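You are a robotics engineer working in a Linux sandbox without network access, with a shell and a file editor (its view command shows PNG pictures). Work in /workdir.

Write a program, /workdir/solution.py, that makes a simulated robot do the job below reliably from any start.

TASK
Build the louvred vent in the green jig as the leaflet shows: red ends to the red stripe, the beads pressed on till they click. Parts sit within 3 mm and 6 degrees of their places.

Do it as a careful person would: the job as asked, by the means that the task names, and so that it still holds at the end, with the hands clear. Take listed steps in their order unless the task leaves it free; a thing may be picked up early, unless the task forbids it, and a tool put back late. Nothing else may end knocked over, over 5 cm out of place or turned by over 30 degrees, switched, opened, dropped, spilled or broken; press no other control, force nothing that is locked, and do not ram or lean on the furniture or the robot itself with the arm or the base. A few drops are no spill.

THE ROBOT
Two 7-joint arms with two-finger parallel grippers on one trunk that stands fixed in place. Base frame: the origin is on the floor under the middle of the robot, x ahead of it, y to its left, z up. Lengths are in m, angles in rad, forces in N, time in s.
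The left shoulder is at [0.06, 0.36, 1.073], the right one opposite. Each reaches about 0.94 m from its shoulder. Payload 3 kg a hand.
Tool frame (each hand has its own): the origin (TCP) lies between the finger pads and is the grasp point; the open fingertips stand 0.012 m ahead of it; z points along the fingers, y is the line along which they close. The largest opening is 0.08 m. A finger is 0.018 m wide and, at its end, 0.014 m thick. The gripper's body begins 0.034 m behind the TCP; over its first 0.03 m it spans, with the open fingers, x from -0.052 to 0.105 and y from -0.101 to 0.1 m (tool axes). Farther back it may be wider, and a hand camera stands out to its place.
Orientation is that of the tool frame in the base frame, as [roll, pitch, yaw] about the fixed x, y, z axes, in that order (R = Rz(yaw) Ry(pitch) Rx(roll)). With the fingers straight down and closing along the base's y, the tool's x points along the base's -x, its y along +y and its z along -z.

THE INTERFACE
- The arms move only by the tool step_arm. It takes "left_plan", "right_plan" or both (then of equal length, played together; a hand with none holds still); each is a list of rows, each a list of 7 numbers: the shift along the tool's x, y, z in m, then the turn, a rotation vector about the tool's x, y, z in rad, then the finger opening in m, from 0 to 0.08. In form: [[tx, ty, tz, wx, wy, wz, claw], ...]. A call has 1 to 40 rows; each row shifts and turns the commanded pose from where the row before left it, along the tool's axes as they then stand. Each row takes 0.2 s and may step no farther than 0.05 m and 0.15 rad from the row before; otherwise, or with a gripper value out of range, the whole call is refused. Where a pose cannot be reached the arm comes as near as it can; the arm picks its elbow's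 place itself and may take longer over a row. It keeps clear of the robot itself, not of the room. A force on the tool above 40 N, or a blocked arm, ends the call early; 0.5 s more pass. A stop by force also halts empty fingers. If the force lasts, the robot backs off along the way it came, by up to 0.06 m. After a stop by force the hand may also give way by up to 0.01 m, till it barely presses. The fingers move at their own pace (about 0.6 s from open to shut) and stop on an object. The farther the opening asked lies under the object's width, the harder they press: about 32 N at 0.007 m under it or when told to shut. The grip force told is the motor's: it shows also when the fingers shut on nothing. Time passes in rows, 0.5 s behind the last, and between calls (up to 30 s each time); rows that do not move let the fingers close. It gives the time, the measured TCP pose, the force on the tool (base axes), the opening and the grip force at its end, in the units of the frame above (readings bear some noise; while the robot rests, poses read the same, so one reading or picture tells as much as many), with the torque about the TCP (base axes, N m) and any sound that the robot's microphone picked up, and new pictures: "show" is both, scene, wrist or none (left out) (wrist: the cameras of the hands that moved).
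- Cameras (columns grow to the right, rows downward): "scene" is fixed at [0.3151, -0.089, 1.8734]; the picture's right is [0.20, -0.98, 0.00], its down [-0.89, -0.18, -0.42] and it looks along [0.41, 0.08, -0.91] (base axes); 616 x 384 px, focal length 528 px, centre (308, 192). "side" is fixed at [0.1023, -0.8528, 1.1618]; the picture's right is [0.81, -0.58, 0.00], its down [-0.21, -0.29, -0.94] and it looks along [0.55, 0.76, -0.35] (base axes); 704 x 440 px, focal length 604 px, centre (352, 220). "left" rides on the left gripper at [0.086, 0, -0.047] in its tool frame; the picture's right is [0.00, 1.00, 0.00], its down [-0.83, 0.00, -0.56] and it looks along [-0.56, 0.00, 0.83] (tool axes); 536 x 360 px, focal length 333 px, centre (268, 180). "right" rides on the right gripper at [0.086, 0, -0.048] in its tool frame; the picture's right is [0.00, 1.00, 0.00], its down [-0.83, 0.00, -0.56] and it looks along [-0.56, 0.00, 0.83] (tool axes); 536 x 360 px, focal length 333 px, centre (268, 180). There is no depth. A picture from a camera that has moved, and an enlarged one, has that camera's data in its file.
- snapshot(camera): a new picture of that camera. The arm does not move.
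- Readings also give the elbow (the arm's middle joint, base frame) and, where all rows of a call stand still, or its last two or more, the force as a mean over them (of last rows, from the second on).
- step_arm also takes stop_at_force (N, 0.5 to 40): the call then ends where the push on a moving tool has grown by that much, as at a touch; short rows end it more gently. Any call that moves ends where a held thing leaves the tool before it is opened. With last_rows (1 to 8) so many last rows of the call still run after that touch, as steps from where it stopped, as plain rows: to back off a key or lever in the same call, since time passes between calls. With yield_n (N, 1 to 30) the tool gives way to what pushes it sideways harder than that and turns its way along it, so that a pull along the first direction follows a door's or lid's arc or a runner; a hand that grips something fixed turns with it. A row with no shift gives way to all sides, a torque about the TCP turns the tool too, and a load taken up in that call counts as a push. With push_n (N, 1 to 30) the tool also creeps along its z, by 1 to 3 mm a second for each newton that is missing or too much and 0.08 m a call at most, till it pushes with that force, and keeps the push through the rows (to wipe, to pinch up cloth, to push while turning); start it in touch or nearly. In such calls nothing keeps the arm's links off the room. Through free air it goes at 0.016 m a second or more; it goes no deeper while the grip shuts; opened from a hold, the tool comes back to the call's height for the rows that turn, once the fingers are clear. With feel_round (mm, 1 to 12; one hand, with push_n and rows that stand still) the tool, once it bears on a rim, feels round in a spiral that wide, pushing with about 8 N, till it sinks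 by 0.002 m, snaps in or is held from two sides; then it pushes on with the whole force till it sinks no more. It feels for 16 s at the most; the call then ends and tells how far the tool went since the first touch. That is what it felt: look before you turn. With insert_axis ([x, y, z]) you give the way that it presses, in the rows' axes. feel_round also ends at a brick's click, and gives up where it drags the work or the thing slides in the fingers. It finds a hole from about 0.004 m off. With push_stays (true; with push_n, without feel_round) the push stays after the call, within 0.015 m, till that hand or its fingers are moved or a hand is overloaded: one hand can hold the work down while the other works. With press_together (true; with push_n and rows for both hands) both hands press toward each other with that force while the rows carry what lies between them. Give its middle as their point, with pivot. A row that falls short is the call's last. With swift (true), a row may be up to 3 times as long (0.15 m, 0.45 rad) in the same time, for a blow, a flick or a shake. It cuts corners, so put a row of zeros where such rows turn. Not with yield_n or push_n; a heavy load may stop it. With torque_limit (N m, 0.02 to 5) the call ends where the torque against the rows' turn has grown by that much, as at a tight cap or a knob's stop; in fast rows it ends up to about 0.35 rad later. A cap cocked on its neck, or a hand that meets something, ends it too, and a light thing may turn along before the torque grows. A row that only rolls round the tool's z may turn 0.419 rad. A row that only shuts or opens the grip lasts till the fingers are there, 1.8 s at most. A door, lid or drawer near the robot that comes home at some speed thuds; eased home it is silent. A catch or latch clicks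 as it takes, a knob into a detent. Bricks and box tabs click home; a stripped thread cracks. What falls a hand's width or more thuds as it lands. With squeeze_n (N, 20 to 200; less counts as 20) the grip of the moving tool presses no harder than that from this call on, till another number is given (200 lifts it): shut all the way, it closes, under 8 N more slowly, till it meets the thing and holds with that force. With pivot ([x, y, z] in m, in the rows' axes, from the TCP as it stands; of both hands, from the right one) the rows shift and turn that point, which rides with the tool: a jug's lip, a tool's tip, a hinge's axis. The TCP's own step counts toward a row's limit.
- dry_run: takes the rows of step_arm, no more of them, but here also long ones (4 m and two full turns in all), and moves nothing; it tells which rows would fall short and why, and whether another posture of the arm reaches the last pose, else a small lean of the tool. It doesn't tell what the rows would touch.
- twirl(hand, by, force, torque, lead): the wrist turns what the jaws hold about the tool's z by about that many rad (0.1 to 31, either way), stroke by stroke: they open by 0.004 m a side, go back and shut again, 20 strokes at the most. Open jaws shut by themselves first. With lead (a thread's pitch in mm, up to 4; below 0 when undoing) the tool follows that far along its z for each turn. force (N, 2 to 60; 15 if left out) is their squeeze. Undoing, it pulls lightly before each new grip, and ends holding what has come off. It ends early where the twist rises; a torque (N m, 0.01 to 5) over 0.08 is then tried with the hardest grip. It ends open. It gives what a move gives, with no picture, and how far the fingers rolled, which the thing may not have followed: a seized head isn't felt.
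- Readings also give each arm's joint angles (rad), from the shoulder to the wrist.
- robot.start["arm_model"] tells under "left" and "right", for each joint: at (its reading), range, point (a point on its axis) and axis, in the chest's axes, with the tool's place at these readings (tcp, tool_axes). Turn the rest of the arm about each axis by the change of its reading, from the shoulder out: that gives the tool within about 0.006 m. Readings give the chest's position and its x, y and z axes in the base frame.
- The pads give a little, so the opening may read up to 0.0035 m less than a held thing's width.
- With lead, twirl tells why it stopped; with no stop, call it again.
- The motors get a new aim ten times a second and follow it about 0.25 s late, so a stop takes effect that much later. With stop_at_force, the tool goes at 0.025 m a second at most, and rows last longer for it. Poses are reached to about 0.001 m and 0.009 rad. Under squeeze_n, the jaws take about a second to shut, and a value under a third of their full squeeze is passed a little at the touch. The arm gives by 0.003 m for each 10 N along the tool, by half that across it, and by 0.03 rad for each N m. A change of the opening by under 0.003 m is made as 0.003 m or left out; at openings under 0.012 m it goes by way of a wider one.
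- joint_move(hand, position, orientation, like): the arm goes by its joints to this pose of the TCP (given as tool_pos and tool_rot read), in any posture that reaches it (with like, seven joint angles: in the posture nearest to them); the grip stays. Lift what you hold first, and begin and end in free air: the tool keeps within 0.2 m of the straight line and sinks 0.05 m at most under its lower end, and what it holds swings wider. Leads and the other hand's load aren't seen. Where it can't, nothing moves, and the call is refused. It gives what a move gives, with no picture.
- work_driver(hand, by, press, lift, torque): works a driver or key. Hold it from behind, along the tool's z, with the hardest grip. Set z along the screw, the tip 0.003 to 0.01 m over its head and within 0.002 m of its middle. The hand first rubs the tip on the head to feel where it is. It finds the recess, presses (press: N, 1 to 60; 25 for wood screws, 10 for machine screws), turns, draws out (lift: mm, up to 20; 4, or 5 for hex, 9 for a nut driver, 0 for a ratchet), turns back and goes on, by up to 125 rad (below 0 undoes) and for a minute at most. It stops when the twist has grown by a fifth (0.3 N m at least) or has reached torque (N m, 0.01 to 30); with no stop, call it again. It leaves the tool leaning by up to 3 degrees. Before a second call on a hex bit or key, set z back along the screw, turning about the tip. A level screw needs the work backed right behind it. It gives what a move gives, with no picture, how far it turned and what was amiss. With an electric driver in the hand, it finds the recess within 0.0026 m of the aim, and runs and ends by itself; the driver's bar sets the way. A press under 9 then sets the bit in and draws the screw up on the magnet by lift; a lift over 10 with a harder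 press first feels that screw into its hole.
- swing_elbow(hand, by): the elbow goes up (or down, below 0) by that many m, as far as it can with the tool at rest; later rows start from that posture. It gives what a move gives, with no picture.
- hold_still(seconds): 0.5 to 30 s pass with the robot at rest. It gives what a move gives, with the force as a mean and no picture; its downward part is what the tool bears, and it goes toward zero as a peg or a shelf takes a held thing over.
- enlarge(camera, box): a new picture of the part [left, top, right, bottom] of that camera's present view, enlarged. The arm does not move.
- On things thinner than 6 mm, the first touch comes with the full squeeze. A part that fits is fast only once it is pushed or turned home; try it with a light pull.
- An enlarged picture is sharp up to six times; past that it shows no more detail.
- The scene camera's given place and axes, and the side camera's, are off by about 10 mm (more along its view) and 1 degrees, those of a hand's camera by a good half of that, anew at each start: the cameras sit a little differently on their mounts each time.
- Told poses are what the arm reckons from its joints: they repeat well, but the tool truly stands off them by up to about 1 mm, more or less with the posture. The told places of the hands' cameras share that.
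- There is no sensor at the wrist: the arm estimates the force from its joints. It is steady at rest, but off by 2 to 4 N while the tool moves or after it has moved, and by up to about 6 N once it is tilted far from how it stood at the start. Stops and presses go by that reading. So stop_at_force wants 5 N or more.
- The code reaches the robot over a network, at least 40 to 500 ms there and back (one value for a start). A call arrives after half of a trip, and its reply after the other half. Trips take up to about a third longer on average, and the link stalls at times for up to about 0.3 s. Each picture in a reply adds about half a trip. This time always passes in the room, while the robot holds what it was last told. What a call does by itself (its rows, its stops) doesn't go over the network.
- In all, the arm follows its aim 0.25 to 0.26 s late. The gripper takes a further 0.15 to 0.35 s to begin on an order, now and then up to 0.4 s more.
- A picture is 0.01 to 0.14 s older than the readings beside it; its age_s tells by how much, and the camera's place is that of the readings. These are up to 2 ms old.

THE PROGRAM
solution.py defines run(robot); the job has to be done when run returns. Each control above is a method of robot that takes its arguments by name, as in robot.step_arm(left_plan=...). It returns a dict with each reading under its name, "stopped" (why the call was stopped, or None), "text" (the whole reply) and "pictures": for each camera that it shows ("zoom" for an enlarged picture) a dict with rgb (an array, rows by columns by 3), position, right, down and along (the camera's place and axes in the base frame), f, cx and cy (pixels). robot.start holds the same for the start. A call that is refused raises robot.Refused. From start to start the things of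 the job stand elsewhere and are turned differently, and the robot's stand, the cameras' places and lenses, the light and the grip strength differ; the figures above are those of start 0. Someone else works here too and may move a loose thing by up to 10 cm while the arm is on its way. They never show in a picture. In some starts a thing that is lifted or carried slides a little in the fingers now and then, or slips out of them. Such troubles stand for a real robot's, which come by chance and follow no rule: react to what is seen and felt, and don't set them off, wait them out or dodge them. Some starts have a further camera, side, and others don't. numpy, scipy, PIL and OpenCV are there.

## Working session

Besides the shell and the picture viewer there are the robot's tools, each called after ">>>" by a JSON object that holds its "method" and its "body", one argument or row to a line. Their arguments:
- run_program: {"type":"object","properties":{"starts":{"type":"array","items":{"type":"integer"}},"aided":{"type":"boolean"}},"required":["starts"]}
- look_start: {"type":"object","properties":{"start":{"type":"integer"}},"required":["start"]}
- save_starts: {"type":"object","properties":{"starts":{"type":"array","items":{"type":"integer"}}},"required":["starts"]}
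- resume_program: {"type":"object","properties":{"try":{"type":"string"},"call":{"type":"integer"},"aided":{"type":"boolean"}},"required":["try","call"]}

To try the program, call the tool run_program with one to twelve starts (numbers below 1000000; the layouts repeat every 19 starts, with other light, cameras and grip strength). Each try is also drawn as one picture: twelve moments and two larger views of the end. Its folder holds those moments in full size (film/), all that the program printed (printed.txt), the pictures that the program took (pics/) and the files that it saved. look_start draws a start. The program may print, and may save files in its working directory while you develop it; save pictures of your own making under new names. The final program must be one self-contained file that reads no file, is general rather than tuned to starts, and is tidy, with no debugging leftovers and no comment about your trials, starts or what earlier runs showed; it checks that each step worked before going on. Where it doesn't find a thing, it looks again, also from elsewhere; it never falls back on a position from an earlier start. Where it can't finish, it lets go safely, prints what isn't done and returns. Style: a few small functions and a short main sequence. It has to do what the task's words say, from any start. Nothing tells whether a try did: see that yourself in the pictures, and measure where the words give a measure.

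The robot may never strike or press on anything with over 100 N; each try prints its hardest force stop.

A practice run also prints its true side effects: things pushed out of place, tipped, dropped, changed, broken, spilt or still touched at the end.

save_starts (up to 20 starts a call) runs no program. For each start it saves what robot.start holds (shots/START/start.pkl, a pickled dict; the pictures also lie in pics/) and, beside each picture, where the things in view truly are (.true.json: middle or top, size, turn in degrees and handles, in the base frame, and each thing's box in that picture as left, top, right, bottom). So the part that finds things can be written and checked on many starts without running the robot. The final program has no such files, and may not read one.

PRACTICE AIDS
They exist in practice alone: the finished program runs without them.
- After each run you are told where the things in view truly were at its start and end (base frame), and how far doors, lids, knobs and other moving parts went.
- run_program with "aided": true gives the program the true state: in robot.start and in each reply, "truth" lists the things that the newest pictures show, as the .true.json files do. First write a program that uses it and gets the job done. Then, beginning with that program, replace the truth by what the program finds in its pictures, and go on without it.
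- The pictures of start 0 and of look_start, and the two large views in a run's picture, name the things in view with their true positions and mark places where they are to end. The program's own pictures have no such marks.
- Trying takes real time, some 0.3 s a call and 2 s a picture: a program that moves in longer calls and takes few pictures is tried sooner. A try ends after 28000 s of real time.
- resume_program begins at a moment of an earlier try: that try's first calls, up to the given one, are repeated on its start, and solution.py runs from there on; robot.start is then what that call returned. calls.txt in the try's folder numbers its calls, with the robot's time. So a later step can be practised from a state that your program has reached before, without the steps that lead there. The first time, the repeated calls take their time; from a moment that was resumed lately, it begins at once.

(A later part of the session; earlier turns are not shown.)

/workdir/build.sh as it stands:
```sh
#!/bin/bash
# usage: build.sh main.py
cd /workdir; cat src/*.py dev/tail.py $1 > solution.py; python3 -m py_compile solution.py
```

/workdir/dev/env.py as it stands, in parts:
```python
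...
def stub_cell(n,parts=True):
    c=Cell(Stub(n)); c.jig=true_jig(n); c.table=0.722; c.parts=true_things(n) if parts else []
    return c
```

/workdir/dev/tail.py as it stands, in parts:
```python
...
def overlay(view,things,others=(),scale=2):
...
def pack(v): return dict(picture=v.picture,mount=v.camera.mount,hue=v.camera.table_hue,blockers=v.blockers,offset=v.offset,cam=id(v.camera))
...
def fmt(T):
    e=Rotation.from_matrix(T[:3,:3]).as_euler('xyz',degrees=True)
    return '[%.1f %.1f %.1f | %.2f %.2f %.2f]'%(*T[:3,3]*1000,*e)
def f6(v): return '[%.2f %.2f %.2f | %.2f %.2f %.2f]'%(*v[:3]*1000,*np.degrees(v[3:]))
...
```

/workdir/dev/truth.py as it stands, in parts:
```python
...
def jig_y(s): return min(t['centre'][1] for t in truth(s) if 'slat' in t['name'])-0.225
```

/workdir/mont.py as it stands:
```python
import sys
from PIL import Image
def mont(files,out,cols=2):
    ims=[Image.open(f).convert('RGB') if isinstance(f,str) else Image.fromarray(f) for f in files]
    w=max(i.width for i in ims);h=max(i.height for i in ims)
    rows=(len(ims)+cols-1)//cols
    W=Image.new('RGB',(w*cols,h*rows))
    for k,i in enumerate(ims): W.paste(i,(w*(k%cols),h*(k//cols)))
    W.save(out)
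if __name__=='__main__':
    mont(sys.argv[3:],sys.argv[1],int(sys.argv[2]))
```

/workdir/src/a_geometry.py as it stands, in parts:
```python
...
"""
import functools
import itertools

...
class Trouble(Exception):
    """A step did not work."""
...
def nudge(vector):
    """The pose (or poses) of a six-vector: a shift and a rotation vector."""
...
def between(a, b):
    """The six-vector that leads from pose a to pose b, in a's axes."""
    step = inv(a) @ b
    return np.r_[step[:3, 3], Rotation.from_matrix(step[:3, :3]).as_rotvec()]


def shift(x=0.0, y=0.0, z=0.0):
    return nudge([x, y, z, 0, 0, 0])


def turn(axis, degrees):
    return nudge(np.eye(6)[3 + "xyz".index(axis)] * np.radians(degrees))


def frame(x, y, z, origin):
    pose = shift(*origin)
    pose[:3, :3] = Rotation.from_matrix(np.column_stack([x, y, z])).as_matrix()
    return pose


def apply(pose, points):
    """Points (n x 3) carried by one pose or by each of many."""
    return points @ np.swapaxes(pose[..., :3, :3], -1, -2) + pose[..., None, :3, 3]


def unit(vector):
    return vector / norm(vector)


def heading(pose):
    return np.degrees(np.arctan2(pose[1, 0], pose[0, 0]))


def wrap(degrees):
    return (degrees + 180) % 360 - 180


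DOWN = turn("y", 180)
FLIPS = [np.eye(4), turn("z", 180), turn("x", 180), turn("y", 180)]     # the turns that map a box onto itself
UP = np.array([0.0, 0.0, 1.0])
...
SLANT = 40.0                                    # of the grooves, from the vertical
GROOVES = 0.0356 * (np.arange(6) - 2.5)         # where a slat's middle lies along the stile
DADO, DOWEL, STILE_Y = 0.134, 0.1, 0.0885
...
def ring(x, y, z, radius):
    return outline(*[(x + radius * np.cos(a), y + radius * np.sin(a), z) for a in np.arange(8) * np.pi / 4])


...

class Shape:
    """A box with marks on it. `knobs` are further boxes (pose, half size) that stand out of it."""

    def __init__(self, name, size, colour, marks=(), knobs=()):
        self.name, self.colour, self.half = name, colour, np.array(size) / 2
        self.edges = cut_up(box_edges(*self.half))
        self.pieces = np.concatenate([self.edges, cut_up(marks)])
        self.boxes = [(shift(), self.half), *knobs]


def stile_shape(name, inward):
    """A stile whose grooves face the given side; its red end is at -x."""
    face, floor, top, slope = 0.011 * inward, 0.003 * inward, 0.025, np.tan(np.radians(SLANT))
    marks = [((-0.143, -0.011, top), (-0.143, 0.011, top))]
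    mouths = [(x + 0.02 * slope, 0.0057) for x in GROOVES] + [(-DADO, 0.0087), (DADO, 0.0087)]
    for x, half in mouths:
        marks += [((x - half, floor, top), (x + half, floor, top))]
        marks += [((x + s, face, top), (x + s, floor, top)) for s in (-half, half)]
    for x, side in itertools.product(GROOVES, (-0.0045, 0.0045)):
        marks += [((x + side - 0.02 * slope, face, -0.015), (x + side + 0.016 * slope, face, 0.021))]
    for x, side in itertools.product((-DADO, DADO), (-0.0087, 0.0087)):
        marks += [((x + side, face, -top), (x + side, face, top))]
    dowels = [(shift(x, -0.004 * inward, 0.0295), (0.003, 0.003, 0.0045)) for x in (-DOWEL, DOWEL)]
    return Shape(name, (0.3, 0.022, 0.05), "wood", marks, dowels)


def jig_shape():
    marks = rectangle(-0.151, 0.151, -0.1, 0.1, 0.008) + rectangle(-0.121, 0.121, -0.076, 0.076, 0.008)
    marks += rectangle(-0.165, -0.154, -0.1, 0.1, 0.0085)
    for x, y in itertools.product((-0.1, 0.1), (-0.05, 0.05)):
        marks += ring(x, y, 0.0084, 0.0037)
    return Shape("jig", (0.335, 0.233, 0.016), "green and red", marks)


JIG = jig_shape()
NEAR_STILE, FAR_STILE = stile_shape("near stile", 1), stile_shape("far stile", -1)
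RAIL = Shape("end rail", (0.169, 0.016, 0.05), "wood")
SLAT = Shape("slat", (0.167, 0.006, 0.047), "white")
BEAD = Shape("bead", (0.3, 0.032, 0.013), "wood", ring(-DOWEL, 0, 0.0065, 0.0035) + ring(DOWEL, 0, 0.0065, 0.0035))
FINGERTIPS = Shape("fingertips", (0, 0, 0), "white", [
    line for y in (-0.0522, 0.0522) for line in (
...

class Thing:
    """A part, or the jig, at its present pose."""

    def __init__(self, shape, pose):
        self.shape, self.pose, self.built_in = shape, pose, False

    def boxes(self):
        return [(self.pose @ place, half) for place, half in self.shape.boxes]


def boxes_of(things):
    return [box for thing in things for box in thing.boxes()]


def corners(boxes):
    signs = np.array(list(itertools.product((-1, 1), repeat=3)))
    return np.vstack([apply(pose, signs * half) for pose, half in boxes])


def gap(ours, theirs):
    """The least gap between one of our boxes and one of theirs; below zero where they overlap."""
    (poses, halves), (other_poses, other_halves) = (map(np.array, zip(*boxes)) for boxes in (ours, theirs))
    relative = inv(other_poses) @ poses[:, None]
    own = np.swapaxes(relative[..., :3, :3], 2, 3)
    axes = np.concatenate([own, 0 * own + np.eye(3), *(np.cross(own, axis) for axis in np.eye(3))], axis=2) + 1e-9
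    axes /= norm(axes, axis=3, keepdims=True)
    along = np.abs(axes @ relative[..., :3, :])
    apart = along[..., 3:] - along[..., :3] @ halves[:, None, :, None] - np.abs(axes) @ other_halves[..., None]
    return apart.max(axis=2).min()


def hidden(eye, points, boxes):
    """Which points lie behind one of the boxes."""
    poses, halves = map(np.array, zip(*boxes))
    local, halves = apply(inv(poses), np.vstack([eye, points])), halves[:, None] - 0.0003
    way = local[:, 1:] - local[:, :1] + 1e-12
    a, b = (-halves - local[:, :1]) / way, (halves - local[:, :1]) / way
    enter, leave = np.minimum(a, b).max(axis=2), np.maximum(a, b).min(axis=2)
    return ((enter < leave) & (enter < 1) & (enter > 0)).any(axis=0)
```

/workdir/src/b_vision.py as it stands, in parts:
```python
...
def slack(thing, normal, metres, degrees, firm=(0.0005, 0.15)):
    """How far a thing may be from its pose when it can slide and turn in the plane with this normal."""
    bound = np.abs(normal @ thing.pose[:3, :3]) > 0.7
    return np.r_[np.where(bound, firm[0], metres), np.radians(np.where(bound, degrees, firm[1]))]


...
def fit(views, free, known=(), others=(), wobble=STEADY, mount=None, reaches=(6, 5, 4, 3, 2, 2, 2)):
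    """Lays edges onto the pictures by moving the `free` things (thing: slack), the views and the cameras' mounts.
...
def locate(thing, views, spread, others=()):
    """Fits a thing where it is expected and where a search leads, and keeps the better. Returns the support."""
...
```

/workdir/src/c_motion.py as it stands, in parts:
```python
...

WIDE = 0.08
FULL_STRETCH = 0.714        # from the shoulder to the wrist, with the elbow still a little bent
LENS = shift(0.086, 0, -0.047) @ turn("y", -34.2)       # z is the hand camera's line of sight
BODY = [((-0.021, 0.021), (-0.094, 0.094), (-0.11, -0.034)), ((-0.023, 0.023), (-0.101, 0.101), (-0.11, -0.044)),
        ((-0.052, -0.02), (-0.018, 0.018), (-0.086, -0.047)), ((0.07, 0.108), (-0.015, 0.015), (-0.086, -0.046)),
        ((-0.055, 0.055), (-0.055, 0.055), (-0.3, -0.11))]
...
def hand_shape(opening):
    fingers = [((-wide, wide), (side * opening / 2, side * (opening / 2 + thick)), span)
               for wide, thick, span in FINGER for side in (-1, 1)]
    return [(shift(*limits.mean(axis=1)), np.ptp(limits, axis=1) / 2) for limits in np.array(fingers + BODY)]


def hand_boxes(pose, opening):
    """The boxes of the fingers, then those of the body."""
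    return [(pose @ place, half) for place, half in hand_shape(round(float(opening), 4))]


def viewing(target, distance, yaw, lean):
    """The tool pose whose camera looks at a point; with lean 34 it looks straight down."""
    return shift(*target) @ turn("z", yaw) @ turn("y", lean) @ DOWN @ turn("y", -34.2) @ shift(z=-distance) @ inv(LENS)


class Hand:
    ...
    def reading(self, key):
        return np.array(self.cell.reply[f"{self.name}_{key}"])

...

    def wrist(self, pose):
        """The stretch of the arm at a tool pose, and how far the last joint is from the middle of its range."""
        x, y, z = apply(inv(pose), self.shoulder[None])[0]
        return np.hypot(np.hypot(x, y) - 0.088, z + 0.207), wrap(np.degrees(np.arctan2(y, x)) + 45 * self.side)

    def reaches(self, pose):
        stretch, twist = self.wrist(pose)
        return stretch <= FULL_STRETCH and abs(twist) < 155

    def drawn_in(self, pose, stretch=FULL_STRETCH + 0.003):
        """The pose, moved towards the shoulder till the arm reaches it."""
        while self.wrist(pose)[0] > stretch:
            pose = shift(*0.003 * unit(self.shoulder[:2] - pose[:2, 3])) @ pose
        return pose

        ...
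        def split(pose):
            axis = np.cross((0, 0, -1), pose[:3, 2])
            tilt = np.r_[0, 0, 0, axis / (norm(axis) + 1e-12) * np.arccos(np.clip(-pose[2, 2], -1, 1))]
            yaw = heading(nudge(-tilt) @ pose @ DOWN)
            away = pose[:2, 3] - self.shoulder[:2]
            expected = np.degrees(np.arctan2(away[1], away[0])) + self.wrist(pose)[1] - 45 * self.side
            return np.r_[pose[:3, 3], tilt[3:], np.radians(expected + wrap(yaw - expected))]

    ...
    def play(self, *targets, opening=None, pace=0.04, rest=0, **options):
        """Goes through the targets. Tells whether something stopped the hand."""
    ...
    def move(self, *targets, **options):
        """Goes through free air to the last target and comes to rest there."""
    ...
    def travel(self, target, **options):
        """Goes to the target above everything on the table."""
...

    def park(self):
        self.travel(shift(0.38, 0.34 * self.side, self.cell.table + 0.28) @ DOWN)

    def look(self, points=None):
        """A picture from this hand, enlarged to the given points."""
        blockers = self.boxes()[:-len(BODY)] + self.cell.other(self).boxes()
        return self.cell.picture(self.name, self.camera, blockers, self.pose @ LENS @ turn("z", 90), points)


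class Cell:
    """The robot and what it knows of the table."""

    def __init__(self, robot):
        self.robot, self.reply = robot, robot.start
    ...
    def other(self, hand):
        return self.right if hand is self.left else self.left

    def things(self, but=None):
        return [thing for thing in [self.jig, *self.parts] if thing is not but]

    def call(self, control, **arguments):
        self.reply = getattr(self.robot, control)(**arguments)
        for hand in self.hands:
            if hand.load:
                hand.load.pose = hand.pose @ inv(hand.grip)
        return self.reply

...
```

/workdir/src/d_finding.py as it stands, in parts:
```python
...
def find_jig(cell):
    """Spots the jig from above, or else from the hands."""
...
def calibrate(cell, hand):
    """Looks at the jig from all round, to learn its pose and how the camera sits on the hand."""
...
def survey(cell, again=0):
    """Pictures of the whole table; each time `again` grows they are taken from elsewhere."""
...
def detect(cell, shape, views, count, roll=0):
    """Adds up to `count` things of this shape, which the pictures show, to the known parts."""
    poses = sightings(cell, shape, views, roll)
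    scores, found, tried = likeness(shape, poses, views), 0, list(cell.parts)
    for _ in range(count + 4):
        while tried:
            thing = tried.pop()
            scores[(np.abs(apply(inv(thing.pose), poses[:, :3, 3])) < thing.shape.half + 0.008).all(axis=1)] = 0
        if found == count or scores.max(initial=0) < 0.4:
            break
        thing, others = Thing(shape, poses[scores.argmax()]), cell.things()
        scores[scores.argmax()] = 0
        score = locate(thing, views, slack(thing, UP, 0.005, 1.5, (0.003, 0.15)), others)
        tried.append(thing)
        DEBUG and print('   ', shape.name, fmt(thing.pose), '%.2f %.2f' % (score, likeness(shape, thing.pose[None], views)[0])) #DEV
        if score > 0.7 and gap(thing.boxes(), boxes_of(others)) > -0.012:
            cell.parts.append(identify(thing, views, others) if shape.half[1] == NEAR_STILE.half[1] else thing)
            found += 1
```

View /workdir/pics/m.png

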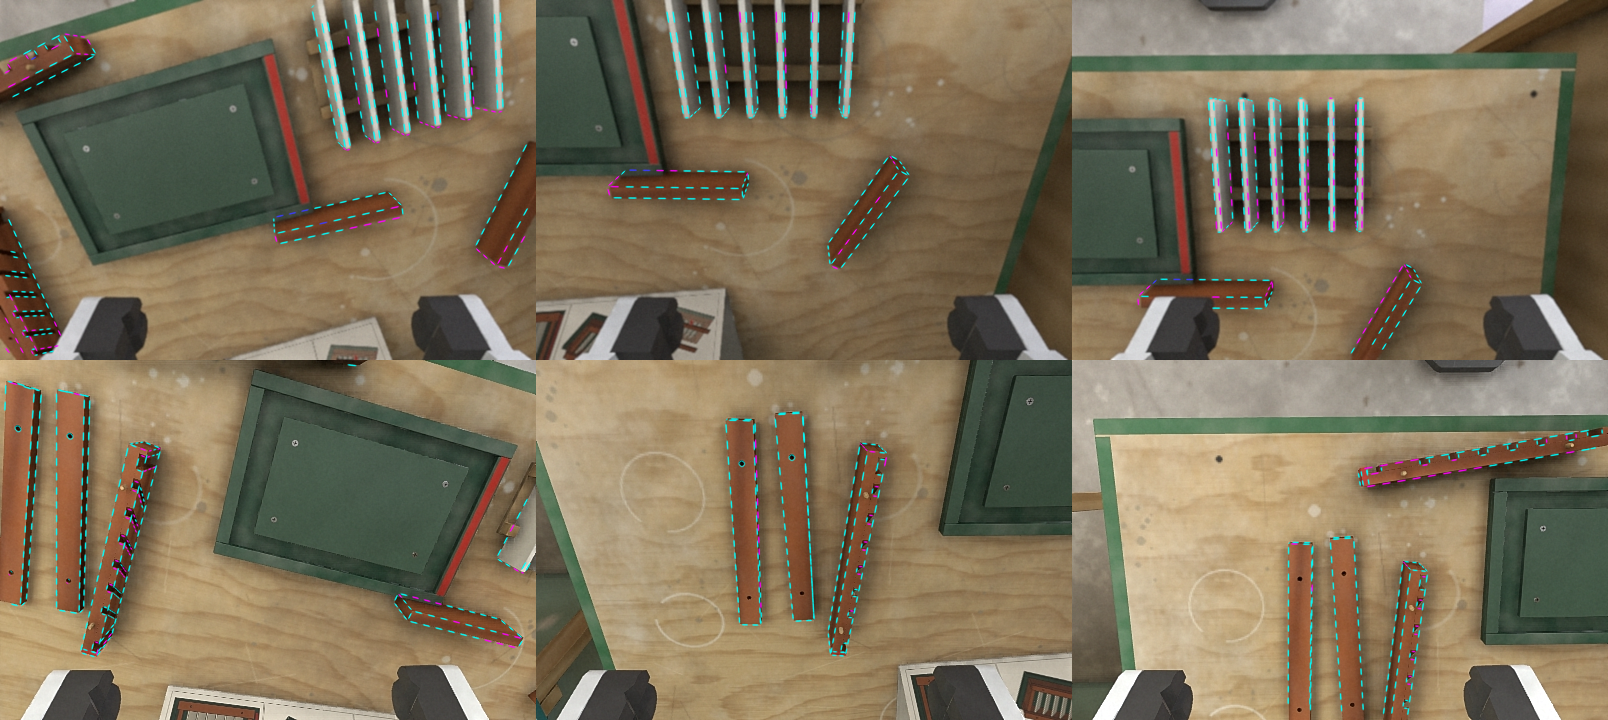

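```bash
cd /workdir && sed -i 's/if score > 0.7 and gap/if score > 0.6 and gap/' src/d_finding.py && cat > src/e_planning.py <<'E'


# ---------------------------------------------------------------- choosing grips
# A grip is the tool's pose in the part's frame.

ROOM = 0.002            # kept between a hand and whatever it should not touch
RELEASE = 0.008         # how much wider than a part the fingers open to let it go
HAND_OVER = 3.0         # the price of passing a part to the other hand


def width(shape, grip):
    return 2 * np.abs(grip[:3, 1]) @ shape.half


def depth(shape, grip):
    """How far the fingertips reach over the part's edge."""
    axis = 1 + np.abs(grip[1:3, 2]).argmax()
    return shape.half[axis] + grip[axis, 3] * np.sign(grip[axis, 2]) + np.abs(grip[axis, :3]) @ (0.009, 0, 0.012)


def awkwardness(shape, grip):
    """Grips are best square, deep and in the middle."""
    return (grip[0, 3] / 0.06) ** 2 + (grip[0, 2] / 0.55) ** 2 + 40 * (0.02 - min(depth(shape, grip), 0.02))


@functools.lru_cache
def grips_on(shape):
    grips, steps = [], int((0.9 * shape.half[0] if shape.half[0] < 0.1 else 0.1) / 0.0125)
    for face, along, roll, yaw, deep in itertools.product(
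            range(4), 0.0125 * np.arange(-steps, steps + 1), range(-40, 41, 10), (0, 180), (0.02, 0.015, 0.011)):
        grip = turn("x", 90 * face) @ shift(along) @ turn("y", roll) @ turn("z", yaw) @ DOWN
        grip = shift(*turn("x", 90 * face)[:3, 2] * (depth(shape, grip) - deep)) @ grip
        if deep < 2 * shape.half[2 - face % 2] + 0.006 and not (face % 2 and shape.half[1] < 0.005 and deep > 0.011):
            grips.append(grip)
    return [grip for grip in grips if gap(hand_boxes(grip, WIDE)[-len(BODY):], shape.boxes) > ROOM]


def obstacles(cell, but):
    return boxes_of(cell.things(but)) + [(shift(z=cell.table - 0.5), np.array([2, 2, 0.5]))]


def opening_for(hand, pose, narrowest, boxes):
    """The widest useful opening with which the hand gets down to a pose; None if it does not."""
    if pose[2, 2] > -0.6 or not hand.reaches(pose):
        return None
    for opening in np.minimum(narrowest + np.array([0.024, 0.016, 0.008]), WIDE):
        if all(gap(hand_boxes(shift(z=up) @ pose, opening), boxes) > ROOM / 2 for up in (0, 0.02)):
            return opening
    return None


def way_in(hand, shape, grip, goal, boxes):
    """The price of placing a part with this grip, the goal turned to suit, and how far short the hand must stop."""
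    for flip in FLIPS[:shape.symmetries]:
        if (flip @ grip)[2, 2] < -0.7:
            for short in np.arange(0, shape.entry - 0.008, 0.002) if shape is SLAT else [0]:
                pose = goal @ shift(z=short) @ flip @ grip
                if not hand.reaches(pose):
                    break
                if gap(hand_boxes(pose, width(shape, grip) + RELEASE), boxes) > ROOM / 2:
                    return 100 * short, flip, short
    return np.inf, None, None


def elbow_room(grip):
    """The end of the part that the camera points to, and how far the hand keeps from the middle on that side."""
    side = np.sign(grip[0, 0])
    return side, (side * corners(hand_boxes(grip, WIDE)[:-1])[:, 0]).min()


def route(cell, part, goal, holds):
    """The cheapest chain of (hand, grip) from one of the holds (price, hand, grip) to the goal; None if none."""
    shape, boxes = part.shape, obstacles(cell, part)
    grips = grips_on(shape)
    prices, (sides, rooms) = np.array([awkwardness(shape, grip) for grip in grips]), np.array([*map(elbow_room, grips)]).T
    chains = [(price + way_in(hand, shape, grip, goal, boxes)[0], [(hand, grip)]) for price, hand, grip in holds]
    ...
E
python3 - <<'E'
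import re
p='/workdir/src/a_geometry.py'; s=open(p).read()
print(s[s.index('class Shape'):s.index('def stile_shape')])
E
```

```text
class Shape:
    """A box with marks on it. `knobs` are further boxes (pose, half size) that stand out of it."""

    def __init__(self, name, size, colour, marks=(), knobs=()):
        self.name, self.colour, self.half = name, colour, np.array(size) / 2
        self.edges = cut_up(box_edges(*self.half))
        self.pieces = np.concatenate([self.edges, cut_up(marks)])
        self.boxes = [(shift(), self.half), *knobs]
```

```bash
cd /workdir && python3 - <<'E'
p='src/a_geometry.py'; s=open(p).read()
a=s.index('def gap(ours'); b=s.index('def hidden')
s=s[:a]+'''def gaps(poses, ours, theirs):
    """For each pose, the least gap between our boxes, carried by it, and theirs; below zero where they overlap."""
    (places, halves), (other_places, other_halves) = (map(np.array, zip(*boxes)) for boxes in (ours, theirs))
    relative = (inv(other_places) @ (poses[:, None] @ places)[:, :, None])[..., :3, :]

    def apart(along, axes, half, other_half):
        return (along[..., 3:] - along[..., :3] @ half[..., None] - axes @ other_half[..., None])[..., 0].max(axis=-1)

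    result = apart(np.abs(relative), np.eye(3), halves[:, None], other_halves)
    close = _, one, other = np.nonzero(result < 0.02)
    own = np.swapaxes(relative[close][..., :3], 1, 2)
    axes = np.concatenate([own, *(np.cross(own, axis) for axis in np.eye(3))], axis=1) + 1e-9
    axes /= norm(axes, axis=2, keepdims=True)
    slanted = apart(np.abs(axes @ relative[close]), np.abs(axes), halves[one], other_halves[other])
    result[close] = np.maximum(result[close], slanted)
    return result.min(axis=(1, 2), initial=1)


def gap(ours, theirs):
    return gaps(np.eye(4)[None], ours, theirs)[0]


'''+s[b:]
s=s.replace('''    """A box with marks on it. `knobs` are further boxes (pose, half size) that stand out of it."""

    def __init__(self, name, size, colour, marks=(), knobs=()):
        self.name, self.colour, self.half = name, colour, np.array(size) / 2
''','''    """A box with marks on it.

    `entry` is how far it slides into its place; `knobs` are further boxes (pose, half size) that stand out of it.
    """

    def __init__(self, name, size, colour, entry=0.0, marks=(), knobs=()):
        self.name, self.colour, self.half, self.entry = name, colour, np.array(size) / 2, entry
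        self.flips = FLIPS[:1 if knobs else 2]
''')
s=s.replace('"wood", marks, dowels)','"wood", 0.008, marks, dowels)').replace('"green and red", marks)','"green and red", marks=marks)')
s=s.replace('(0.169, 0.016, 0.05), "wood")','(0.169, 0.016, 0.05), "wood", 0.05)').replace('(0.167, 0.006, 0.047), "white")','(0.167, 0.006, 0.047), "white", 0.052)')
s=s.replace('''"wood", ring(-DOWEL, 0, 0.0065, 0.0035) + ring(DOWEL, 0, 0.0065, 0.0035))''','''"wood", 0.009,
             ring(-DOWEL, 0, 0.0065, 0.0035) + ring(DOWEL, 0, 0.0065, 0.0035))''')
s=s.replace('(0, 0, 0), "white", [','(0, 0, 0), "white", marks=[')
s=s.replace('''class Thing:''','''# The leaflet's steps: each part's shape and its place in the jig.
STEPS = [(FAR_STILE, shift(0, STILE_Y, 0.025)), (NEAR_STILE, shift(0, -STILE_Y, 0.025)),
         *((RAIL, shift(x, 0, 0.025) @ turn("z", 90)) for x in (-DADO, DADO)),
         *((SLAT, shift(x, 0, 0.03) @ turn("y", SLANT) @ turn("z", 90)) for x in GROOVES),
         *((BEAD, shift(0, side * (STILE_Y + 0.004), 0.0565)) for side in (1, -1))]


class Thing:''')
open(p,'w').write(s)

p='src/c_motion.py'; s=open(p).read()
a=s.index('    def wrist'); b=s.index('    def drawn_in')
s=s[:a]+'''    def wrist(self, pose):
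        """The stretch of the arm at tool poses, and how far the last joint is from the middle of its range."""
        x, y, z = apply(inv(pose), self.shoulder[None])[..., 0, :].T
        return np.hypot(np.hypot(x, y) - 0.088, z + 0.207), wrap(np.degrees(np.arctan2(y, x)) + 45 * self.side)

    def strain(self, pose):
        """The price of tool poses for this arm; endless where it does not reach them."""
        stretch, twist = self.wrist(pose)
        price = (np.maximum(stretch - 0.67, 0) / 0.045) ** 2 + (twist / 160) ** 6
        return np.where((stretch <= FULL_STRETCH) & (np.abs(twist) < 150) & (pose[..., 2, 2] < -0.5), price, np.inf)

'''+s[b:]
open(p,'w').write(s)
E
cat > src/e_planning.py <<'E'


# ---------------------------------------------------------------- choosing grips
# A grip is the tool's pose in the part's frame. Each choice has a price; the cheapest chain of grips is taken.

ROOM = 0.0015           # kept between a hand and whatever it should not touch
RELEASE = 0.008         # how much wider than a part the fingers open to let it go
HAND_OVER = 3.0         # the price of passing a part to the other hand
SKEWS = sorted(itertools.product(range(-40, 41, 10), range(-30, 31, 15)), key=lambda pair: np.hypot(*pair))


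def width(shape, grip):
    return 2 * np.abs(grip[:3, 1]) @ shape.half


@functools.lru_cache
def grips_on(shape, face=0):
    """Grips over one of the four long faces, and their prices: square, deep and in the middle is best."""
    grips, prices, height = [], [], shape.half[2 - face % 2]
    steps = int(min(0.9 * shape.half[0], 0.1) / 0.0125)
    depths = {min(depth, 2 * height - 0.002) for depth in (0.02, 0.015, 0.01)}
    for along, roll, yaw, depth in itertools.product(np.arange(-steps, steps + 1), range(-40, 41, 10), (0, 180), depths):
        lead = np.abs(turn("y", roll)[2, :3]) @ (0.009, 0, 0.012)
        place = turn("x", 90 * face) @ shift(0.0125 * along, 0, height - depth + lead)
        grips.append(place @ turn("y", roll) @ turn("z", yaw) @ DOWN)
        prices.append((along / 5) ** 2 + (roll / 35) ** 2 + 60 * (max(depths) - depth))
    clear = gaps(np.array(grips), hand_shape(WIDE)[-len(BODY):], shape.boxes) > 2 * ROOM
    return np.array(grips)[clear], np.array(prices)[clear]


def obstacles(cell, but=None):
    return boxes_of(cell.things(but)) + [(shift(z=cell.table - 0.5), np.array([2, 2, 0.5]))]


def taking(cell, hand, part, poses, narrowest):
    """The price of coming down round a part to each of the poses, and the opening for it."""
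    prices, openings, boxes = hand.strain(poses), np.zeros(len(poses)), obstacles(cell, part)
    for margin in (0.028, 0.02, 0.012, 0.008):
        index = np.flatnonzero((prices < np.inf) & (openings == 0))
        boxes_there = hand_shape(min(narrowest + margin, WIDE))
        for up, others in ((0, boxes), (0.02, boxes), (0, part.boxes()), (0.01, part.boxes())):
            index = index[gaps(shift(z=up) @ poses[index], boxes_there, others) > ROOM]
        openings[index] = min(narrowest + margin, WIDE)
        prices[index] += 0.008 / margin
    return np.where(openings > 0, prices, np.inf), openings


def placing(cell, hand, part, grips, goal):
    """The price of bringing a part to the goal with each grip, and how far short of it the hand has to stop."""
    prices, short, boxes = hand.strain(goal @ grips), np.zeros(len(grips)), obstacles(cell, part)
    fingers = hand_shape(2 * part.shape.half[1] + RELEASE)
    blocked = np.flatnonzero(prices < np.inf)
    for back in np.arange(0, SLAT.entry - 0.003, 0.002) if part.shape is SLAT else [0]:
        short[blocked] = back
        blocked = blocked[gaps(goal @ shift(z=back) @ grips[blocked], fingers, boxes) < ROOM]
    prices[blocked] = np.inf
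    return np.where(grips[:, 2, 2] < -0.65, prices + 150 * short, np.inf), short


def side_by_side(grips, others):
    """Which grips leave room for which of the other hand's, with both cameras pointing outward."""
    def inmost(poses):
        return (np.sign(poses[:, 0, :1]) * apply(poses, corners(hand_shape(WIDE)))[..., 0]).min(axis=1)

    return (np.outer(grips[:, 0, 0], others[:, 0, 0]) < 0) & (np.add.outer(inmost(grips), inmost(others)) > 0.008)


def route(cell, part, goal, hand, grips, prices):
    """The cheapest way to the goal from one of this hand's grips: its price, and the grips of the hands in turn."""
    chains, best = [[grip] for grip in grips], (np.inf, [])
    while chains and len(chains[0]) <= 3 and prices.min() < best[0]:
        totals = prices + np.min([placing(cell, hand, part, grips, goal @ flip)[0] for flip in part.shape.flips], axis=0)
        if totals.min() < best[0]:
            best = totals.min(), chains[totals.argmin()]
        hand, (taken, extra) = cell.other(hand), grips_on(part.shape)
        table = np.where(side_by_side(grips, taken), prices[:, None], np.inf)
        able = table.min(axis=0) < np.inf
        grips, prices = taken[able], (table.min(axis=0) + extra + HAND_OVER)[able]
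        chains = [chains[index] + [grip] for index, grip in zip(table.argmin(axis=0)[able], grips)]
    return best


def plan_pick(cell, part, goal):
    """The hand, grip, tool pose and opening with which to take a part. One that is too far is taken askew."""
    face = max(range(4), key=lambda face: (part.pose @ turn("x", 90 * face))[2, 2])
    (grips, prices), options = grips_on(part.shape, face), []
    for lean, twist in SKEWS:
        if options and np.hypot(lean, twist) > options[0][-1] + 5:
            break
        poses = part.pose @ grips
        poses[:, :3, :3] = (part.pose @ turn("x", lean) @ turn("z", twist) @ grips)[:, :3, :3]
        for hand in cell.hands:
            extra, openings = taking(cell, hand, part, poses, width(part.shape, grips[0]) + 0.0004 * np.hypot(lean, twist))
            able = extra < np.inf
            price, chain = route(cell, part, goal, hand, grips[able], (prices + extra)[able])
            if chain:
                index = norm(grips - chain[0], axis=(1, 2)).argmin()
                options.append((price, hand, grips[index], poses[index], openings[index], chain, (lean, twist), np.hypot(lean, twist)))
    return min(options, key=lambda option: option[0], default=None)
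E
cat > t.py <<'E'
exec(open('dev/env.py').read())
def g(G): return '%d/%d/%s/%.0f'%(round(G[0,3]*1000),round(np.degrees(np.arcsin(-G[0,2]))),'+' if G[0,0]>0 else '-',G[2,3]*1000)
for s in map(int,sys.argv[1:]):
    c=stub_cell(s); print('start',s,'jy %.2f'%jig_y(s))
    for k,(shape,place) in enumerate(STEPS):
        goal=c.jig.pose@place; t0=time.time()
        cand=[p for p in c.parts if p.shape is shape and not p.built_in]
        if shape is SLAT: cand=[min(cand,key=lambda p:p.pose[1,3])]
        o=[(plan_pick(c,p,goal),p) for p in cand]
        ok=[x for x in o if x[0]]
        if not ok: print('   ',shape.name,'NO PLAN',[p.pose[:2,3] for p in cand]); p=cand[0]
        else:
            r,p=min(ok,key=lambda x:x[0][0]+x[0][-1]/10)
            if shape is not SLAT or s==int(sys.argv[1]) or k in(4,9): print('   ',shape.name,'%.1f'%r[0],r[1].name,'open %.0f'%(r[4]*1000),[g(G) for G in r[5]],r[6] if r[7] else '','%.1fs'%(time.time()-t0))
        p.pose=goal; p.built_in=True
E
python3 t.py 0 6 13
```

```text
start 0 jy 0.05
    far stile 5.2 right open 50 ['25/10/+/18', '-62/-20/-/19']  0.2s
    near stile 0.4 right open 50 ['12/0/+/17']  0.1s
    end rail 0.3 left open 44 ['0/0/+/17']  0.2s
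    end rail 2.5 left open 44 ['62/20/+/19']  0.0s
    slat 0.7 left open 26 ['0/0/-/20']  0.6s
    slat 0.8 left open 26 ['-12/0/-/20']  0.4s
    slat 7.9 left open 34 ['-25/0/-/26']  0.7s
    slat 7.3 left open 26 ['-25/-10/-/27']  0.6s
    slat 4.4 left open 34 ['-38/-10/-/27']  0.3s
    slat 6.9 left open 34 ['-12/-30/-/28']  0.4s
    bead 2.4 right open 60 ['-62/-20/-/10']  0.1s
    bead 0.3 right open 60 ['0/0/-/8']  0.0s
start 6 jy -0.15
    far stile 0.4 right open 50 ['0/10/+/18']  0.1s
    near stile 0.3 right open 50 ['0/0/+/17']  0.1s
    end rail 0.3 left open 44 ['0/0/-/17']  0.1s
    end rail 5.8 left open 48 ['-62/-20/-/19', '25/10/+/18'] (10, 0) 0.0s
    slat 0.7 right open 26 ['0/0/-/20']  0.4s
    slat 7.4 right open 34 ['-38/-20/-/28']  0.4s
    bead 0.4 right open 60 ['0/-10/-/9']  0.0s
    bead 0.4 right open 60 ['-12/-10/-/9']  0.0s
start 13 jy -0.05
    far stile 1.4 right open 50 ['25/10/+/18']  0.1s
    near stile 1.0 right open 50 ['25/-10/+/18']  0.0s
    end rail 0.5 left open 44 ['12/10/+/18']  0.1s
    end rail 3.0 left open 50 ['38/40/+/20'] (0, 15) 0.0s
    slat 1.1 right open 34 ['-12/-10/+/27']  0.4s
    slat 8.6 left open 34 ['-50/-40/-/28']  0.3s
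    bead 0.9 right open 60 ['-12/-20/-/10']  0.1s
    bead 0.3 right open 60 ['0/0/-/8']  0.0s
```

```bash
cd /workdir && python3 - <<'E'
p='src/e_planning.py'; s=open(p).read()
s=s.replace('''        prices.append((along / 5) ** 2 + (roll / 35) ** 2 + 60 * (max(depths) - depth))
''','''        blind = shape.landmark - 0.0125 * along * np.sign(grips[-1][0, 0]) > 0.076
        prices.append((along / 5) ** 2 + (roll / 35) ** 2 + 60 * (max(depths) - depth) + 9 * blind)
''').replace('''"""Grips over one of the four long faces, and their prices: square, deep and in the middle is best."""''','''"""Grips over one of the long faces, and their prices: best is square, deep, central, with a landmark in view."""''')
open(p,'w').write(s)
p='src/a_geometry.py'; s=open(p).read()
s=s.replace('''    `entry` is how far it slides into its place; `knobs` are further boxes (pose, half size) that stand out of it.
''','''    `entry` is how far it slides into its place, `landmark` how far from its middle something shows where along it
    a hand is; `knobs` are further boxes (pose, half size) that stand out of it.
''').replace("entry=0.0, marks=(), knobs=()):","entry=0.0, landmark=0.0, marks=(), knobs=()):").replace("        self.flips = FLIPS[:1 if knobs else 2]","        self.landmark, self.flips = landmark, FLIPS[:1 if knobs else 2]")
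s=s.replace('"wood", 0.008, marks','"wood", 0.008, 0.0, marks').replace('"wood", 0.05)','"wood", 0.05, 0.0845)').replace('"white", 0.052)','"white", 0.052, 0.0835)').replace('"wood", 0.009,\n','"wood", 0.009, DOWEL + 0.004,\n')
open(p,'w').write(s)
E
cat > t.py <<'E'
exec(open('dev/env.py').read())
def g(G): return '%d/%d/%s/%.0f'%(round(G[0,3]*1000),round(np.degrees(np.arcsin(-G[0,2]))),'+' if G[0,0]>0 else '-',G[2,3]*1000)
for s in map(int,sys.argv[1:]):
    c=stub_cell(s); out=[]
    for k,(shape,place) in enumerate(STEPS):
        goal=c.jig.pose@place; t0=time.time()
        cand=sorted([p for p in c.parts if p.shape is shape and not p.built_in],key=lambda p:-p.pose[1,3])
        if shape is SLAT: cand=cand[:1]
        o=[(plan_pick(c,p,goal),p) for p in cand]
        ok=[x for x in o if x[0]]
        if not ok: out.append('NOPLAN '+shape.name); p=cand[0]
        else:
            r,p=min(ok,key=lambda x:x[0][-1])
            out.append('%s%s%s'%(r[1].name[0].upper(),len(r[5]),str(r[6]) if r[7] else '')+('[%s]'%g(r[5][-1]) if k in(0,10) else '')+('o%d'%round((r[4]-2*shape.half[1])*1000) if r[4]-2*shape.half[1]<0.013 else ''))
        p.pose=goal; p.built_in=True
    print(s,'%.2f'%jig_y(s),' '.join(out))
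E
python3 t.py $(seq 0 18)
```

```text
0 0.05 R2[-62/-20/-/19] R1 L1 L1 L1 L1 L1 L1 L1 L1 R1[-62/-20/-/10] R1
1 0.00 R1[38/10/+/18] R1 L1 L1 L1 L1 L1 L1 L1 R1 R1[-38/-20/-/10] R1
2 -0.15 R1[12/0/+/17] R1 L1 L2(10, 0) L1o12 R1 R1 R1 R1 R1 R1[-38/0/-/8] R1
3 -0.05 R1[25/10/+/18] R1 L1 L1(10, 0) L1 L1 L2o12 R1 R1 R1 R1[-38/-10/-/9] R1
4 -0.10 R1[12/10/+/18] R1 L1 L1 L1 L1o12 R1 R1 R1 R1 R1[38/10/+/9] R1
5 -0.05 R1[25/10/+/18] R1 L1 L1(0, 30) L1 L1 L2o12 R1 R1 R1 R1[-38/-10/-/9] R1
6 -0.15 R1[0/10/+/18] R1 L1 L2(10, 0) L1o12 R1 R1 R1 R1 R1 R1[-38/-10/-/9] R1
7 -0.05 R1[25/10/+/18] R1 L1 L1 L1 L1 L2o12 R1 R1 R1 R1[38/10/+/9] R1
8 0.00 R1[38/10/+/18] R1 L1 L2(10, 0) L1 L1 L1 L1 L1 R1 R1[-38/-20/-/10] R1
9 0.00 R2[-75/-20/-/19] R1 L1 L1 L1 L1 L1 L1 L1 R1 R1[-38/-20/-/10] R1
10 -0.05 R1[25/10/+/18] R1 L1 L1(10, 0) L1 L1 L2o12 R1 R1 R1 R1[-38/-10/-/9] R1
11 -0.05 R1[12/10/+/18] R1 L1 L1 L1 L1 L2o12 R1 R1 R1 R1[-38/-10/-/9] R1
12 -0.05 R1[25/10/+/18] R1 L1 L1 L1 L1 L2o12 R1 R1 R1 R1[-38/-10/-/9] R1
13 -0.05 R1[25/10/+/18] R1 L1 L1(0, 15) L1 L1 L2o12 R1 R1 R1 R1[-38/-10/-/9] R1
14 0.00 R1[38/10/+/18] R1 L1(-30, 0) L1(-40, 0) L1 L1 L1 L1 L1 R1 R1[-38/-20/-/10] R1
15 -0.15 R1[0/10/+/18] R1 L1 R1o12 L1o12 R1 R1 R1 R1 R1 R1[-38/0/-/8] R1
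16 0.00 R1[38/10/+/18] R1 L1 L1(-40, -30) L1 L1 L1 L1 L1 R1 R1[-38/-20/-/10] R1
17 0.05 R1[62/20/+/19] R1(-10, 0) L1 L1 L1 L1 L1 L1 L1 L1 R1[62/20/+/10] R1
18 0.05 R2[-75/-30/-/20] R1 L1 L1 L1 L1 L1 L1 L1 L1 R1[-62/-20/-/10] R1
```

```bash
cd /workdir && python3 - <<'E'
p='src/e_planning.py'; s=open(p).read()
a=s.index('def plan_pick')
s=s[:a]+'''Pick = collections.namedtuple("Pick", "skew price hand part grip pose opening")


def plan_pick(cell, part, goal):
    """How to take a part, with the tool's pose in the part's frame. One that is hard to reach is taken askew."""
    face = max(range(4), key=lambda face: (part.pose @ turn("x", 90 * face))[2, 2])
    (grips, prices), options = grips_on(part.shape, face), []
    for lean, twist in SKEWS:
        skew = np.hypot(lean, twist)
        if options and skew > options[0].skew + 5:
            break
        poses = grips.copy()
        poses[:, :3, :3] = (turn("x", lean) @ turn("z", twist) @ grips)[:, :3, :3]
        for hand in cell.hands:
            extra, openings = taking(cell, hand, part, part.pose @ poses, width(part.shape, grips[0]) + 0.0004 * skew)
            price, chain = route(cell, part, goal, hand, grips[extra < np.inf], (prices + extra)[extra < np.inf])
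            if chain:
                index = norm(grips - chain[0], axis=(1, 2)).argmin()
                options.append(Pick(skew, price, hand, part, grips[index], poses[index], openings[index]))
    return min(options, key=lambda option: option.price, default=None)
'''
open(p,'w').write(s)
p='src/a_geometry.py'; s=open(p).read(); s=s.replace("import functools\n","import collections\nimport functools\n"); open(p,'w').write(s)
p='src/c_motion.py'; s=open(p).read()
s=s.replace('''    def park(self):
        self.travel(shift(0.38, 0.34 * self.side, self.cell.table + 0.28) @ DOWN)
''','''    def park(self):
        pose = shift(0.38, 0.34 * self.side, self.cell.table + 0.28) @ DOWN
        if norm(between(self.aim, pose)) > 0.02:
            self.travel(pose)

    def feel(self, *targets, force=TOUCH):
        """Goes through the targets till it touches something. Returns how far it ends from the last one."""
        self.play(*targets, pace=0.004, stop_at_force=force)
        return norm(between(self.pose, targets[-1])[:3])

    def set_fingers(self, opening):
        self.play(opening=opening, rest=3)
''').replace("WIDE = 0.08\n","WIDE = 0.08\nTOUCH = 7                   # newtons\n")
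s=s.replace('''    def things(self, but=None):
        return [thing for thing in [self.jig, *self.parts] if thing is not but]
''','''    def things(self, but=None):
        return [thing for thing in [self.jig, *self.parts] if thing is not but]

    def built(self):
        return [part for part in self.parts if part.built_in]
''')
s=s.replace('''        self.reply = getattr(self.robot, control)(**arguments)
''','''        self.reply = getattr(self.robot, control)(**arguments)
        log_call(self, control, arguments) #DEV
''')
open(p,'w').write(s)
p='src/d_finding.py'; s=open(p).read()
s+='''

def take_stock(cell, again=0):
    """Finds all parts that are neither built in nor held."""
    views = survey(cell, again)
    cell.parts = cell.built() + [hand.load for hand in cell.hands if hand.load]
    for roll, shape in itertools.product((0, 90), (NEAR_STILE, BEAD, RAIL, SLAT)):
        missing = sum((step.half == shape.half).all() for step, _ in STEPS)
        missing -= sum((part.shape.half == shape.half).all() for part in cell.parts)
        if missing:
            detect(cell, shape, views, missing, roll)
'''
open(p,'w').write(s)
E
cat > src/f_building.py <<'E'


# ---------------------------------------------------------------- building

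def goal_of(cell, shape, place):
    """Where a part belongs, given how the stiles have come to lie."""
    stiles = {part.shape: part.pose for part in cell.built()}
    if shape is BEAD:
        side = np.sign(place[1, 3])
        stile = stiles[FAR_STILE if side > 0 else NEAR_STILE]
        return shift(*stile[:3, 3]) @ turn("z", heading(stile)) @ shift(0, -side * STILE_Y, -0.025) @ place
    if shape in (RAIL, SLAT):
        ends = np.array([apply(stiles[stile], place[None, :3, 3] * (1, 0, 0))[0] for stile in (NEAR_STILE, FAR_STILE)])
        across = unit((ends[1] - ends[0]) * (1, 1, 0))
        return frame(np.cross(across, UP), across, UP, ends.mean(axis=0)) @ shift(-place[0, 3], 0, -0.025) @ place
    return cell.jig.pose @ place


def close_on(hand, part, grip):
    hand.set_fingers(0)
    if not hand.holds(part, grip):
        raise Trouble(f"the {hand.name} hand missed the {part.shape.name}")
    hand.load, hand.grip = part, grip


def pick_up(cell, shape, goal):
    """Takes a loose part of this shape. Returns the hand that has it."""
    loose = sorted((part for part in cell.parts if part.shape is shape and not part.built_in),
                   key=lambda part: -part.pose[1, 3])
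    picks = [pick for pick in (plan_pick(cell, part, goal) for part in loose[:2]) if pick]
    if not picks:
        raise Trouble(f"no {shape.name} is in sight and in reach")
    pick = min(picks, key=lambda pick: pick.skew)
    hand, part, expected = pick.hand, pick.part, pick.part.pose
    dlog('pick', hand.name, shape.name, gs(pick.grip), 'skew %.0f open %.0f' % (pick.skew, pick.opening * 1000)) #DEV
    cell.other(hand).park()
    hand.travel(shift(z=0.07) @ part.pose @ pick.pose, opening=pick.opening)
    view = hand.look()
    score = locate(part, [view], slack(part, UP, 0.003, 1, (0.002, 0.15)), cell.things(part))
    dlog('  seen %.2f' % score, f6(between(expected, part.pose))); dpic('pick', view, [part], cell) #DEV
    if score < 0.5 or norm(between(expected, part.pose)[:3]) > 0.012:
        raise Trouble(f"the {shape.name} is no longer where it was")
    pose = part.pose @ pick.pose
    hand.move(shift(z=0.035) @ pose)
    if hand.feel(pose, force=TOUCH + 2) > 0.004:
        raise Trouble(f"something is in the way of the {shape.name}")
    close_on(hand, part, pick.grip)
    hand.move(shift(z=0.07) @ hand.aim, pace=0.015)
    return hand


def measure(cell, hand):
    """Finds out where the held part is, in the fingers and against what is built."""
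    part, view, expected = hand.load, hand.look(), hand.load.pose
    stiles = {stile: slack(stile, UP, 0.0004, 0.1, (0.0002, 0.1)) for stile in cell.built()[:2]}
    fit([view], {}, [cell.jig, *cell.built()], [part], reaches=(6, 4, 3))
    part.pose = view.pose @ nudge(-view.offset * 0) @ inv(view.told @ nudge(view.camera.mount)) @ part.pose
    carried = part.pose #DEV
    spread = slack(part, hand.pose[:3, 1], 0.003, 2, (0.0005, 0.2))
    score = locate(part, [view], spread)
    fit([view], {**stiles, part: spread}, [cell.jig, *cell.built()], reaches=(3, 2, 2))
    dlog('  measure %.2f' % score, 'view', f6(view.offset), 'in hand', f6(between(carried, part.pose))); dpic('measure', view, cell.things(), cell) #DEV
    if score < 0.4:
        raise Trouble(f"the {part.shape.name} is not to be made out in the {hand.name} hand")
    hand.grip = inv(part.pose) @ hand.pose


def let_go(hand):
    """Opens the fingers a little and backs away along the part's upright."""
    part, hand.load = hand.load, None
    hand.set_fingers(width(part.shape, hand.grip) + RELEASE)
    way = part.pose[:3, :3] @ np.eye(3)[1 + np.abs(hand.grip[1:3, 2]).argmax()]
    hand.move(shift(*-0.04 * way * np.sign(way @ hand.pose[:3, 2])) @ hand.aim, pace=0.01)


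def hand_over(cell, giver, grip):
    """Passes the part to the other hand, which takes it with this grip."""
    taker, part = cell.other(giver), giver.load
    grips = {giver: giver.grip, taker: grip}
    up = -unit(giver.grip[:3, 2] + grip[:3, 2])
    ahead = unit(np.cross(grips[cell.left][:3, 0] - grips[cell.right][:3, 0], up))
    middle = frame(ahead, np.cross(up, ahead), up, (giver.grip[:3, 3] + grip[:3, 3]) / 2)
    meeting = shift(0.62, 0, cell.table + 0.17) @ inv(middle)
    giver.travel(meeting @ giver.grip)
    measure(cell, giver)
    taker.travel(part.pose @ shift(0.06 * np.sign(grip[0, 0]), 0, 0.05) @ grip, opening=width(part.shape, grip) + 0.03)
    taker.move(part.pose @ shift(z=0.03) @ grip)
    if taker.feel(part.pose @ grip) > 0.003:
        raise Trouble("the hands do not meet")
    close_on(taker, part, grip)
    giver.load = None
    giver.set_fingers(width(part.shape, giver.grip) + 0.02)
    giver.move(giver.aim @ shift(z=-0.04), giver.aim @ shift(0.06, 0, -0.08), pace=0.015)
    giver.park()
    return taker


def pass_on(cell, hand, goal):
    """Hands the part over till it is held in a way that suits the goal. Returns the hand that has it."""
    for _ in range(3):
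        _, chain = route(cell, hand.load, goal, hand, hand.grip[None], np.zeros(1))
        if not chain:
            break
        if len(chain) == 1:
            return hand
        dlog('hand over', gs(hand.grip), gs(chain[1])) #DEV
        hand = hand_over(cell, hand, chain[1])
    raise Trouble(f"the {hand.load.shape.name} cannot be placed as it is held")


def insert(cell, hand, goal_now):
    """Lines the held part up over its place and slides it in as far as the hand may go."""
    part, shape = hand.load, hand.load.shape
    flip = min(shape.flips, key=lambda flip: placing(cell, hand, part, hand.grip[None], goal_now() @ flip)[0][0])

    def at(height):
        return goal_now() @ flip @ shift(z=height) @ hand.grip

    hand.travel(at(shape.entry + 0.012))
    for _ in range(2):
        measure(cell, hand)
        hand.move(at(shape.entry + 0.006))
        dlog('  lined up', f6(between(goal_now() @ flip @ shift(z=shape.entry + 0.006), part.pose))) #DEV
    short = placing(cell, hand, part, hand.grip[None], goal_now() @ flip)[1][0]
    hand.feel(at(short if short else -0.002))
    left = between(goal_now() @ flip, part.pose)
    dlog('  in', f6(left), 'short %.1f' % (short * 1000), hand.reading('contact_force')) #DEV
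    let_go(hand)


def inspect(cell, hand, part, goal):
    """Looks at a part in the jig from two sides. Returns how far it is from its goal."""
    views = []
    for yaw in (-20, -70):
        hand.travel(hand.drawn_in(viewing(goal[:3, 3], 0.3, yaw * hand.side, 12), 0.7), opening=WIDE)
        views.append(hand.look())
    fit(views, {}, [cell.jig, *cell.built()], [part], reaches=(4, 3, 2))
    score = locate(part, views, np.r_[[0.002] * 3, [0.02] * 3], cell.things(part))
    stiles = {stile: slack(stile, UP, 0.0006, 0.15, (0.0002, 0.1)) for stile in cell.built()[:2]}
    fit(views, {**stiles, part: np.r_[[0.002] * 3, [0.02] * 3]}, [cell.jig, *cell.built()], reaches=(3, 2, 2))
    error = min((between(goal @ flip, part.pose) for flip in part.shape.flips), key=norm)
    dlog('  inspect %.2f' % score, f6(error)); dpic('inspect', views[1], cell.things(), cell) #DEV
    return error


def build_in(cell, shape, place):
    def goal():
        return goal_of(cell, shape, place)

    hand = pass_on(cell, pick_up(cell, shape, goal()), goal())
    part = hand.load
    insert(cell, hand, goal)
    inspect(cell, hand, part, goal())
    part.built_in = True
    cell.parts = [each for each in cell.parts if each is not part] + [part]
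E
python3 - <<'E'
p='/workdir/src/c_motion.py'; s=open(p).read()
s=s.replace('''    def wrist(self, pose):''','''    def holds(self, part, grip):
        return -0.004 < self.reading("finger_gap") - width(part.shape, grip) < 0.003

    def wrist(self, pose):''')
open(p,'w').write(s)
E
cat >> dev/tail.py <<'E'
LOG={'n':0,'pic':0,'t':0}
def dlog(*a): print('[%d]'%LOG['n'],*a)
def gs(G): return '%d/%d/%s/%.0f'%(round(G[0,3]*1000),round(np.degrees(np.arcsin(-G[0,2]))),'+' if G[0,0]>0 else '-',G[2,3]*1000)
def dpic(name,view,things,cell):
    LOG['pic']+=1
    cv2.imwrite('d%03d_%s.jpg'%(LOG['pic'],name),overlay(view,things,cell.things(),2)[...,::-1])
    pickle.dump(dict(view=pack(view),things=[(t.shape.name,t.pose,t.built_in) for t in cell.things()]),open('d%03d_%s.pkl'%(LOG['pic'],name),'wb'))
def log_call(cell,control,args):
    LOG['n']+=1; r=cell.reply
    t=r['text']
    if r['stopped'] or 'out of reach' in t or 'ound' in t or 'click' in t: dlog('   !',r['stopped'],[l[:160] for l in t.split('\n') if not l.startswith(('left_','right_','chest','time_s'))])
_cp=Cell.picture
def _picture(self,*a,**k):
    LOG['n']+=1
    return _cp(self,*a,**k)
Cell.picture=_picture
SHAPES={s.name:s for s in (JIG,NEAR_STILE,FAR_STILE,RAIL,SLAT,BEAD)}
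def save_state(cell,k):
    pickle.dump(dict(k=k,n=LOG['n'],table=cell.table,jig=cell.jig.pose,parts=[(p.shape.name,p.pose,p.built_in) for p in cell.parts],
        hands=[(h.camera.mount,h.camera.table_hue,h.aim,h.opening) for h in cell.hands],start={k:v for k,v in cell.robot.start.items()}),open('state%02d.pkl'%k,'wb'))
    dlog('== step',k,'t=%.0f'%cell.reply['time_s'])
def load_state(robot,f):
    D=pickle.load(open(f,'rb')); now=robot.start
    class R:
        start=D['start']
        def __getattr__(s,n): return getattr(robot,n)
    cell=Cell(R()); cell.table=D['table']; cell.jig=Thing(JIG,D['jig']); LOG['n']=D['n']
    if 'left_tool_pos' in now: cell.reply=now
    for n,p,b in D['parts']:
        cell.parts.append(Thing(SHAPES[n],p)); cell.parts[-1].built_in=b
    for h,(m,hue,aim,o) in zip(cell.hands,D['hands']): h.camera.mount,h.camera.table_hue,h.aim,h.opening=m,hue,aim,o
    return cell,D['k']
E
cat > dev/m_main.py <<'E'
def run(robot):
    import os,json,traceback
    cfg=json.load(open('/workdir/dev/cfg.json'))
    if cfg.get('state'): cell,k0=load_state(robot,'/workdir/runs/'+cfg['state'])
    else:
        cell,k0=Cell(robot),0
        find_jig(cell)
        for hand in cell.hands: calibrate(cell,hand)
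        take_stock(cell); dlog('parts',len(cell.parts),fmt(cell.jig.pose))
    try:
        for k in range(k0,cfg.get('until',12)):
            save_state(cell,k)
            build_in(cell,*STEPS[k])
        save_state(cell,k+1)
    except Trouble as e:
        dlog('TROUBLE',e)
E
echo '{"until":4}' > dev/cfg.json; ./build.sh dev/m_main.py
```

```text
(no output)
```

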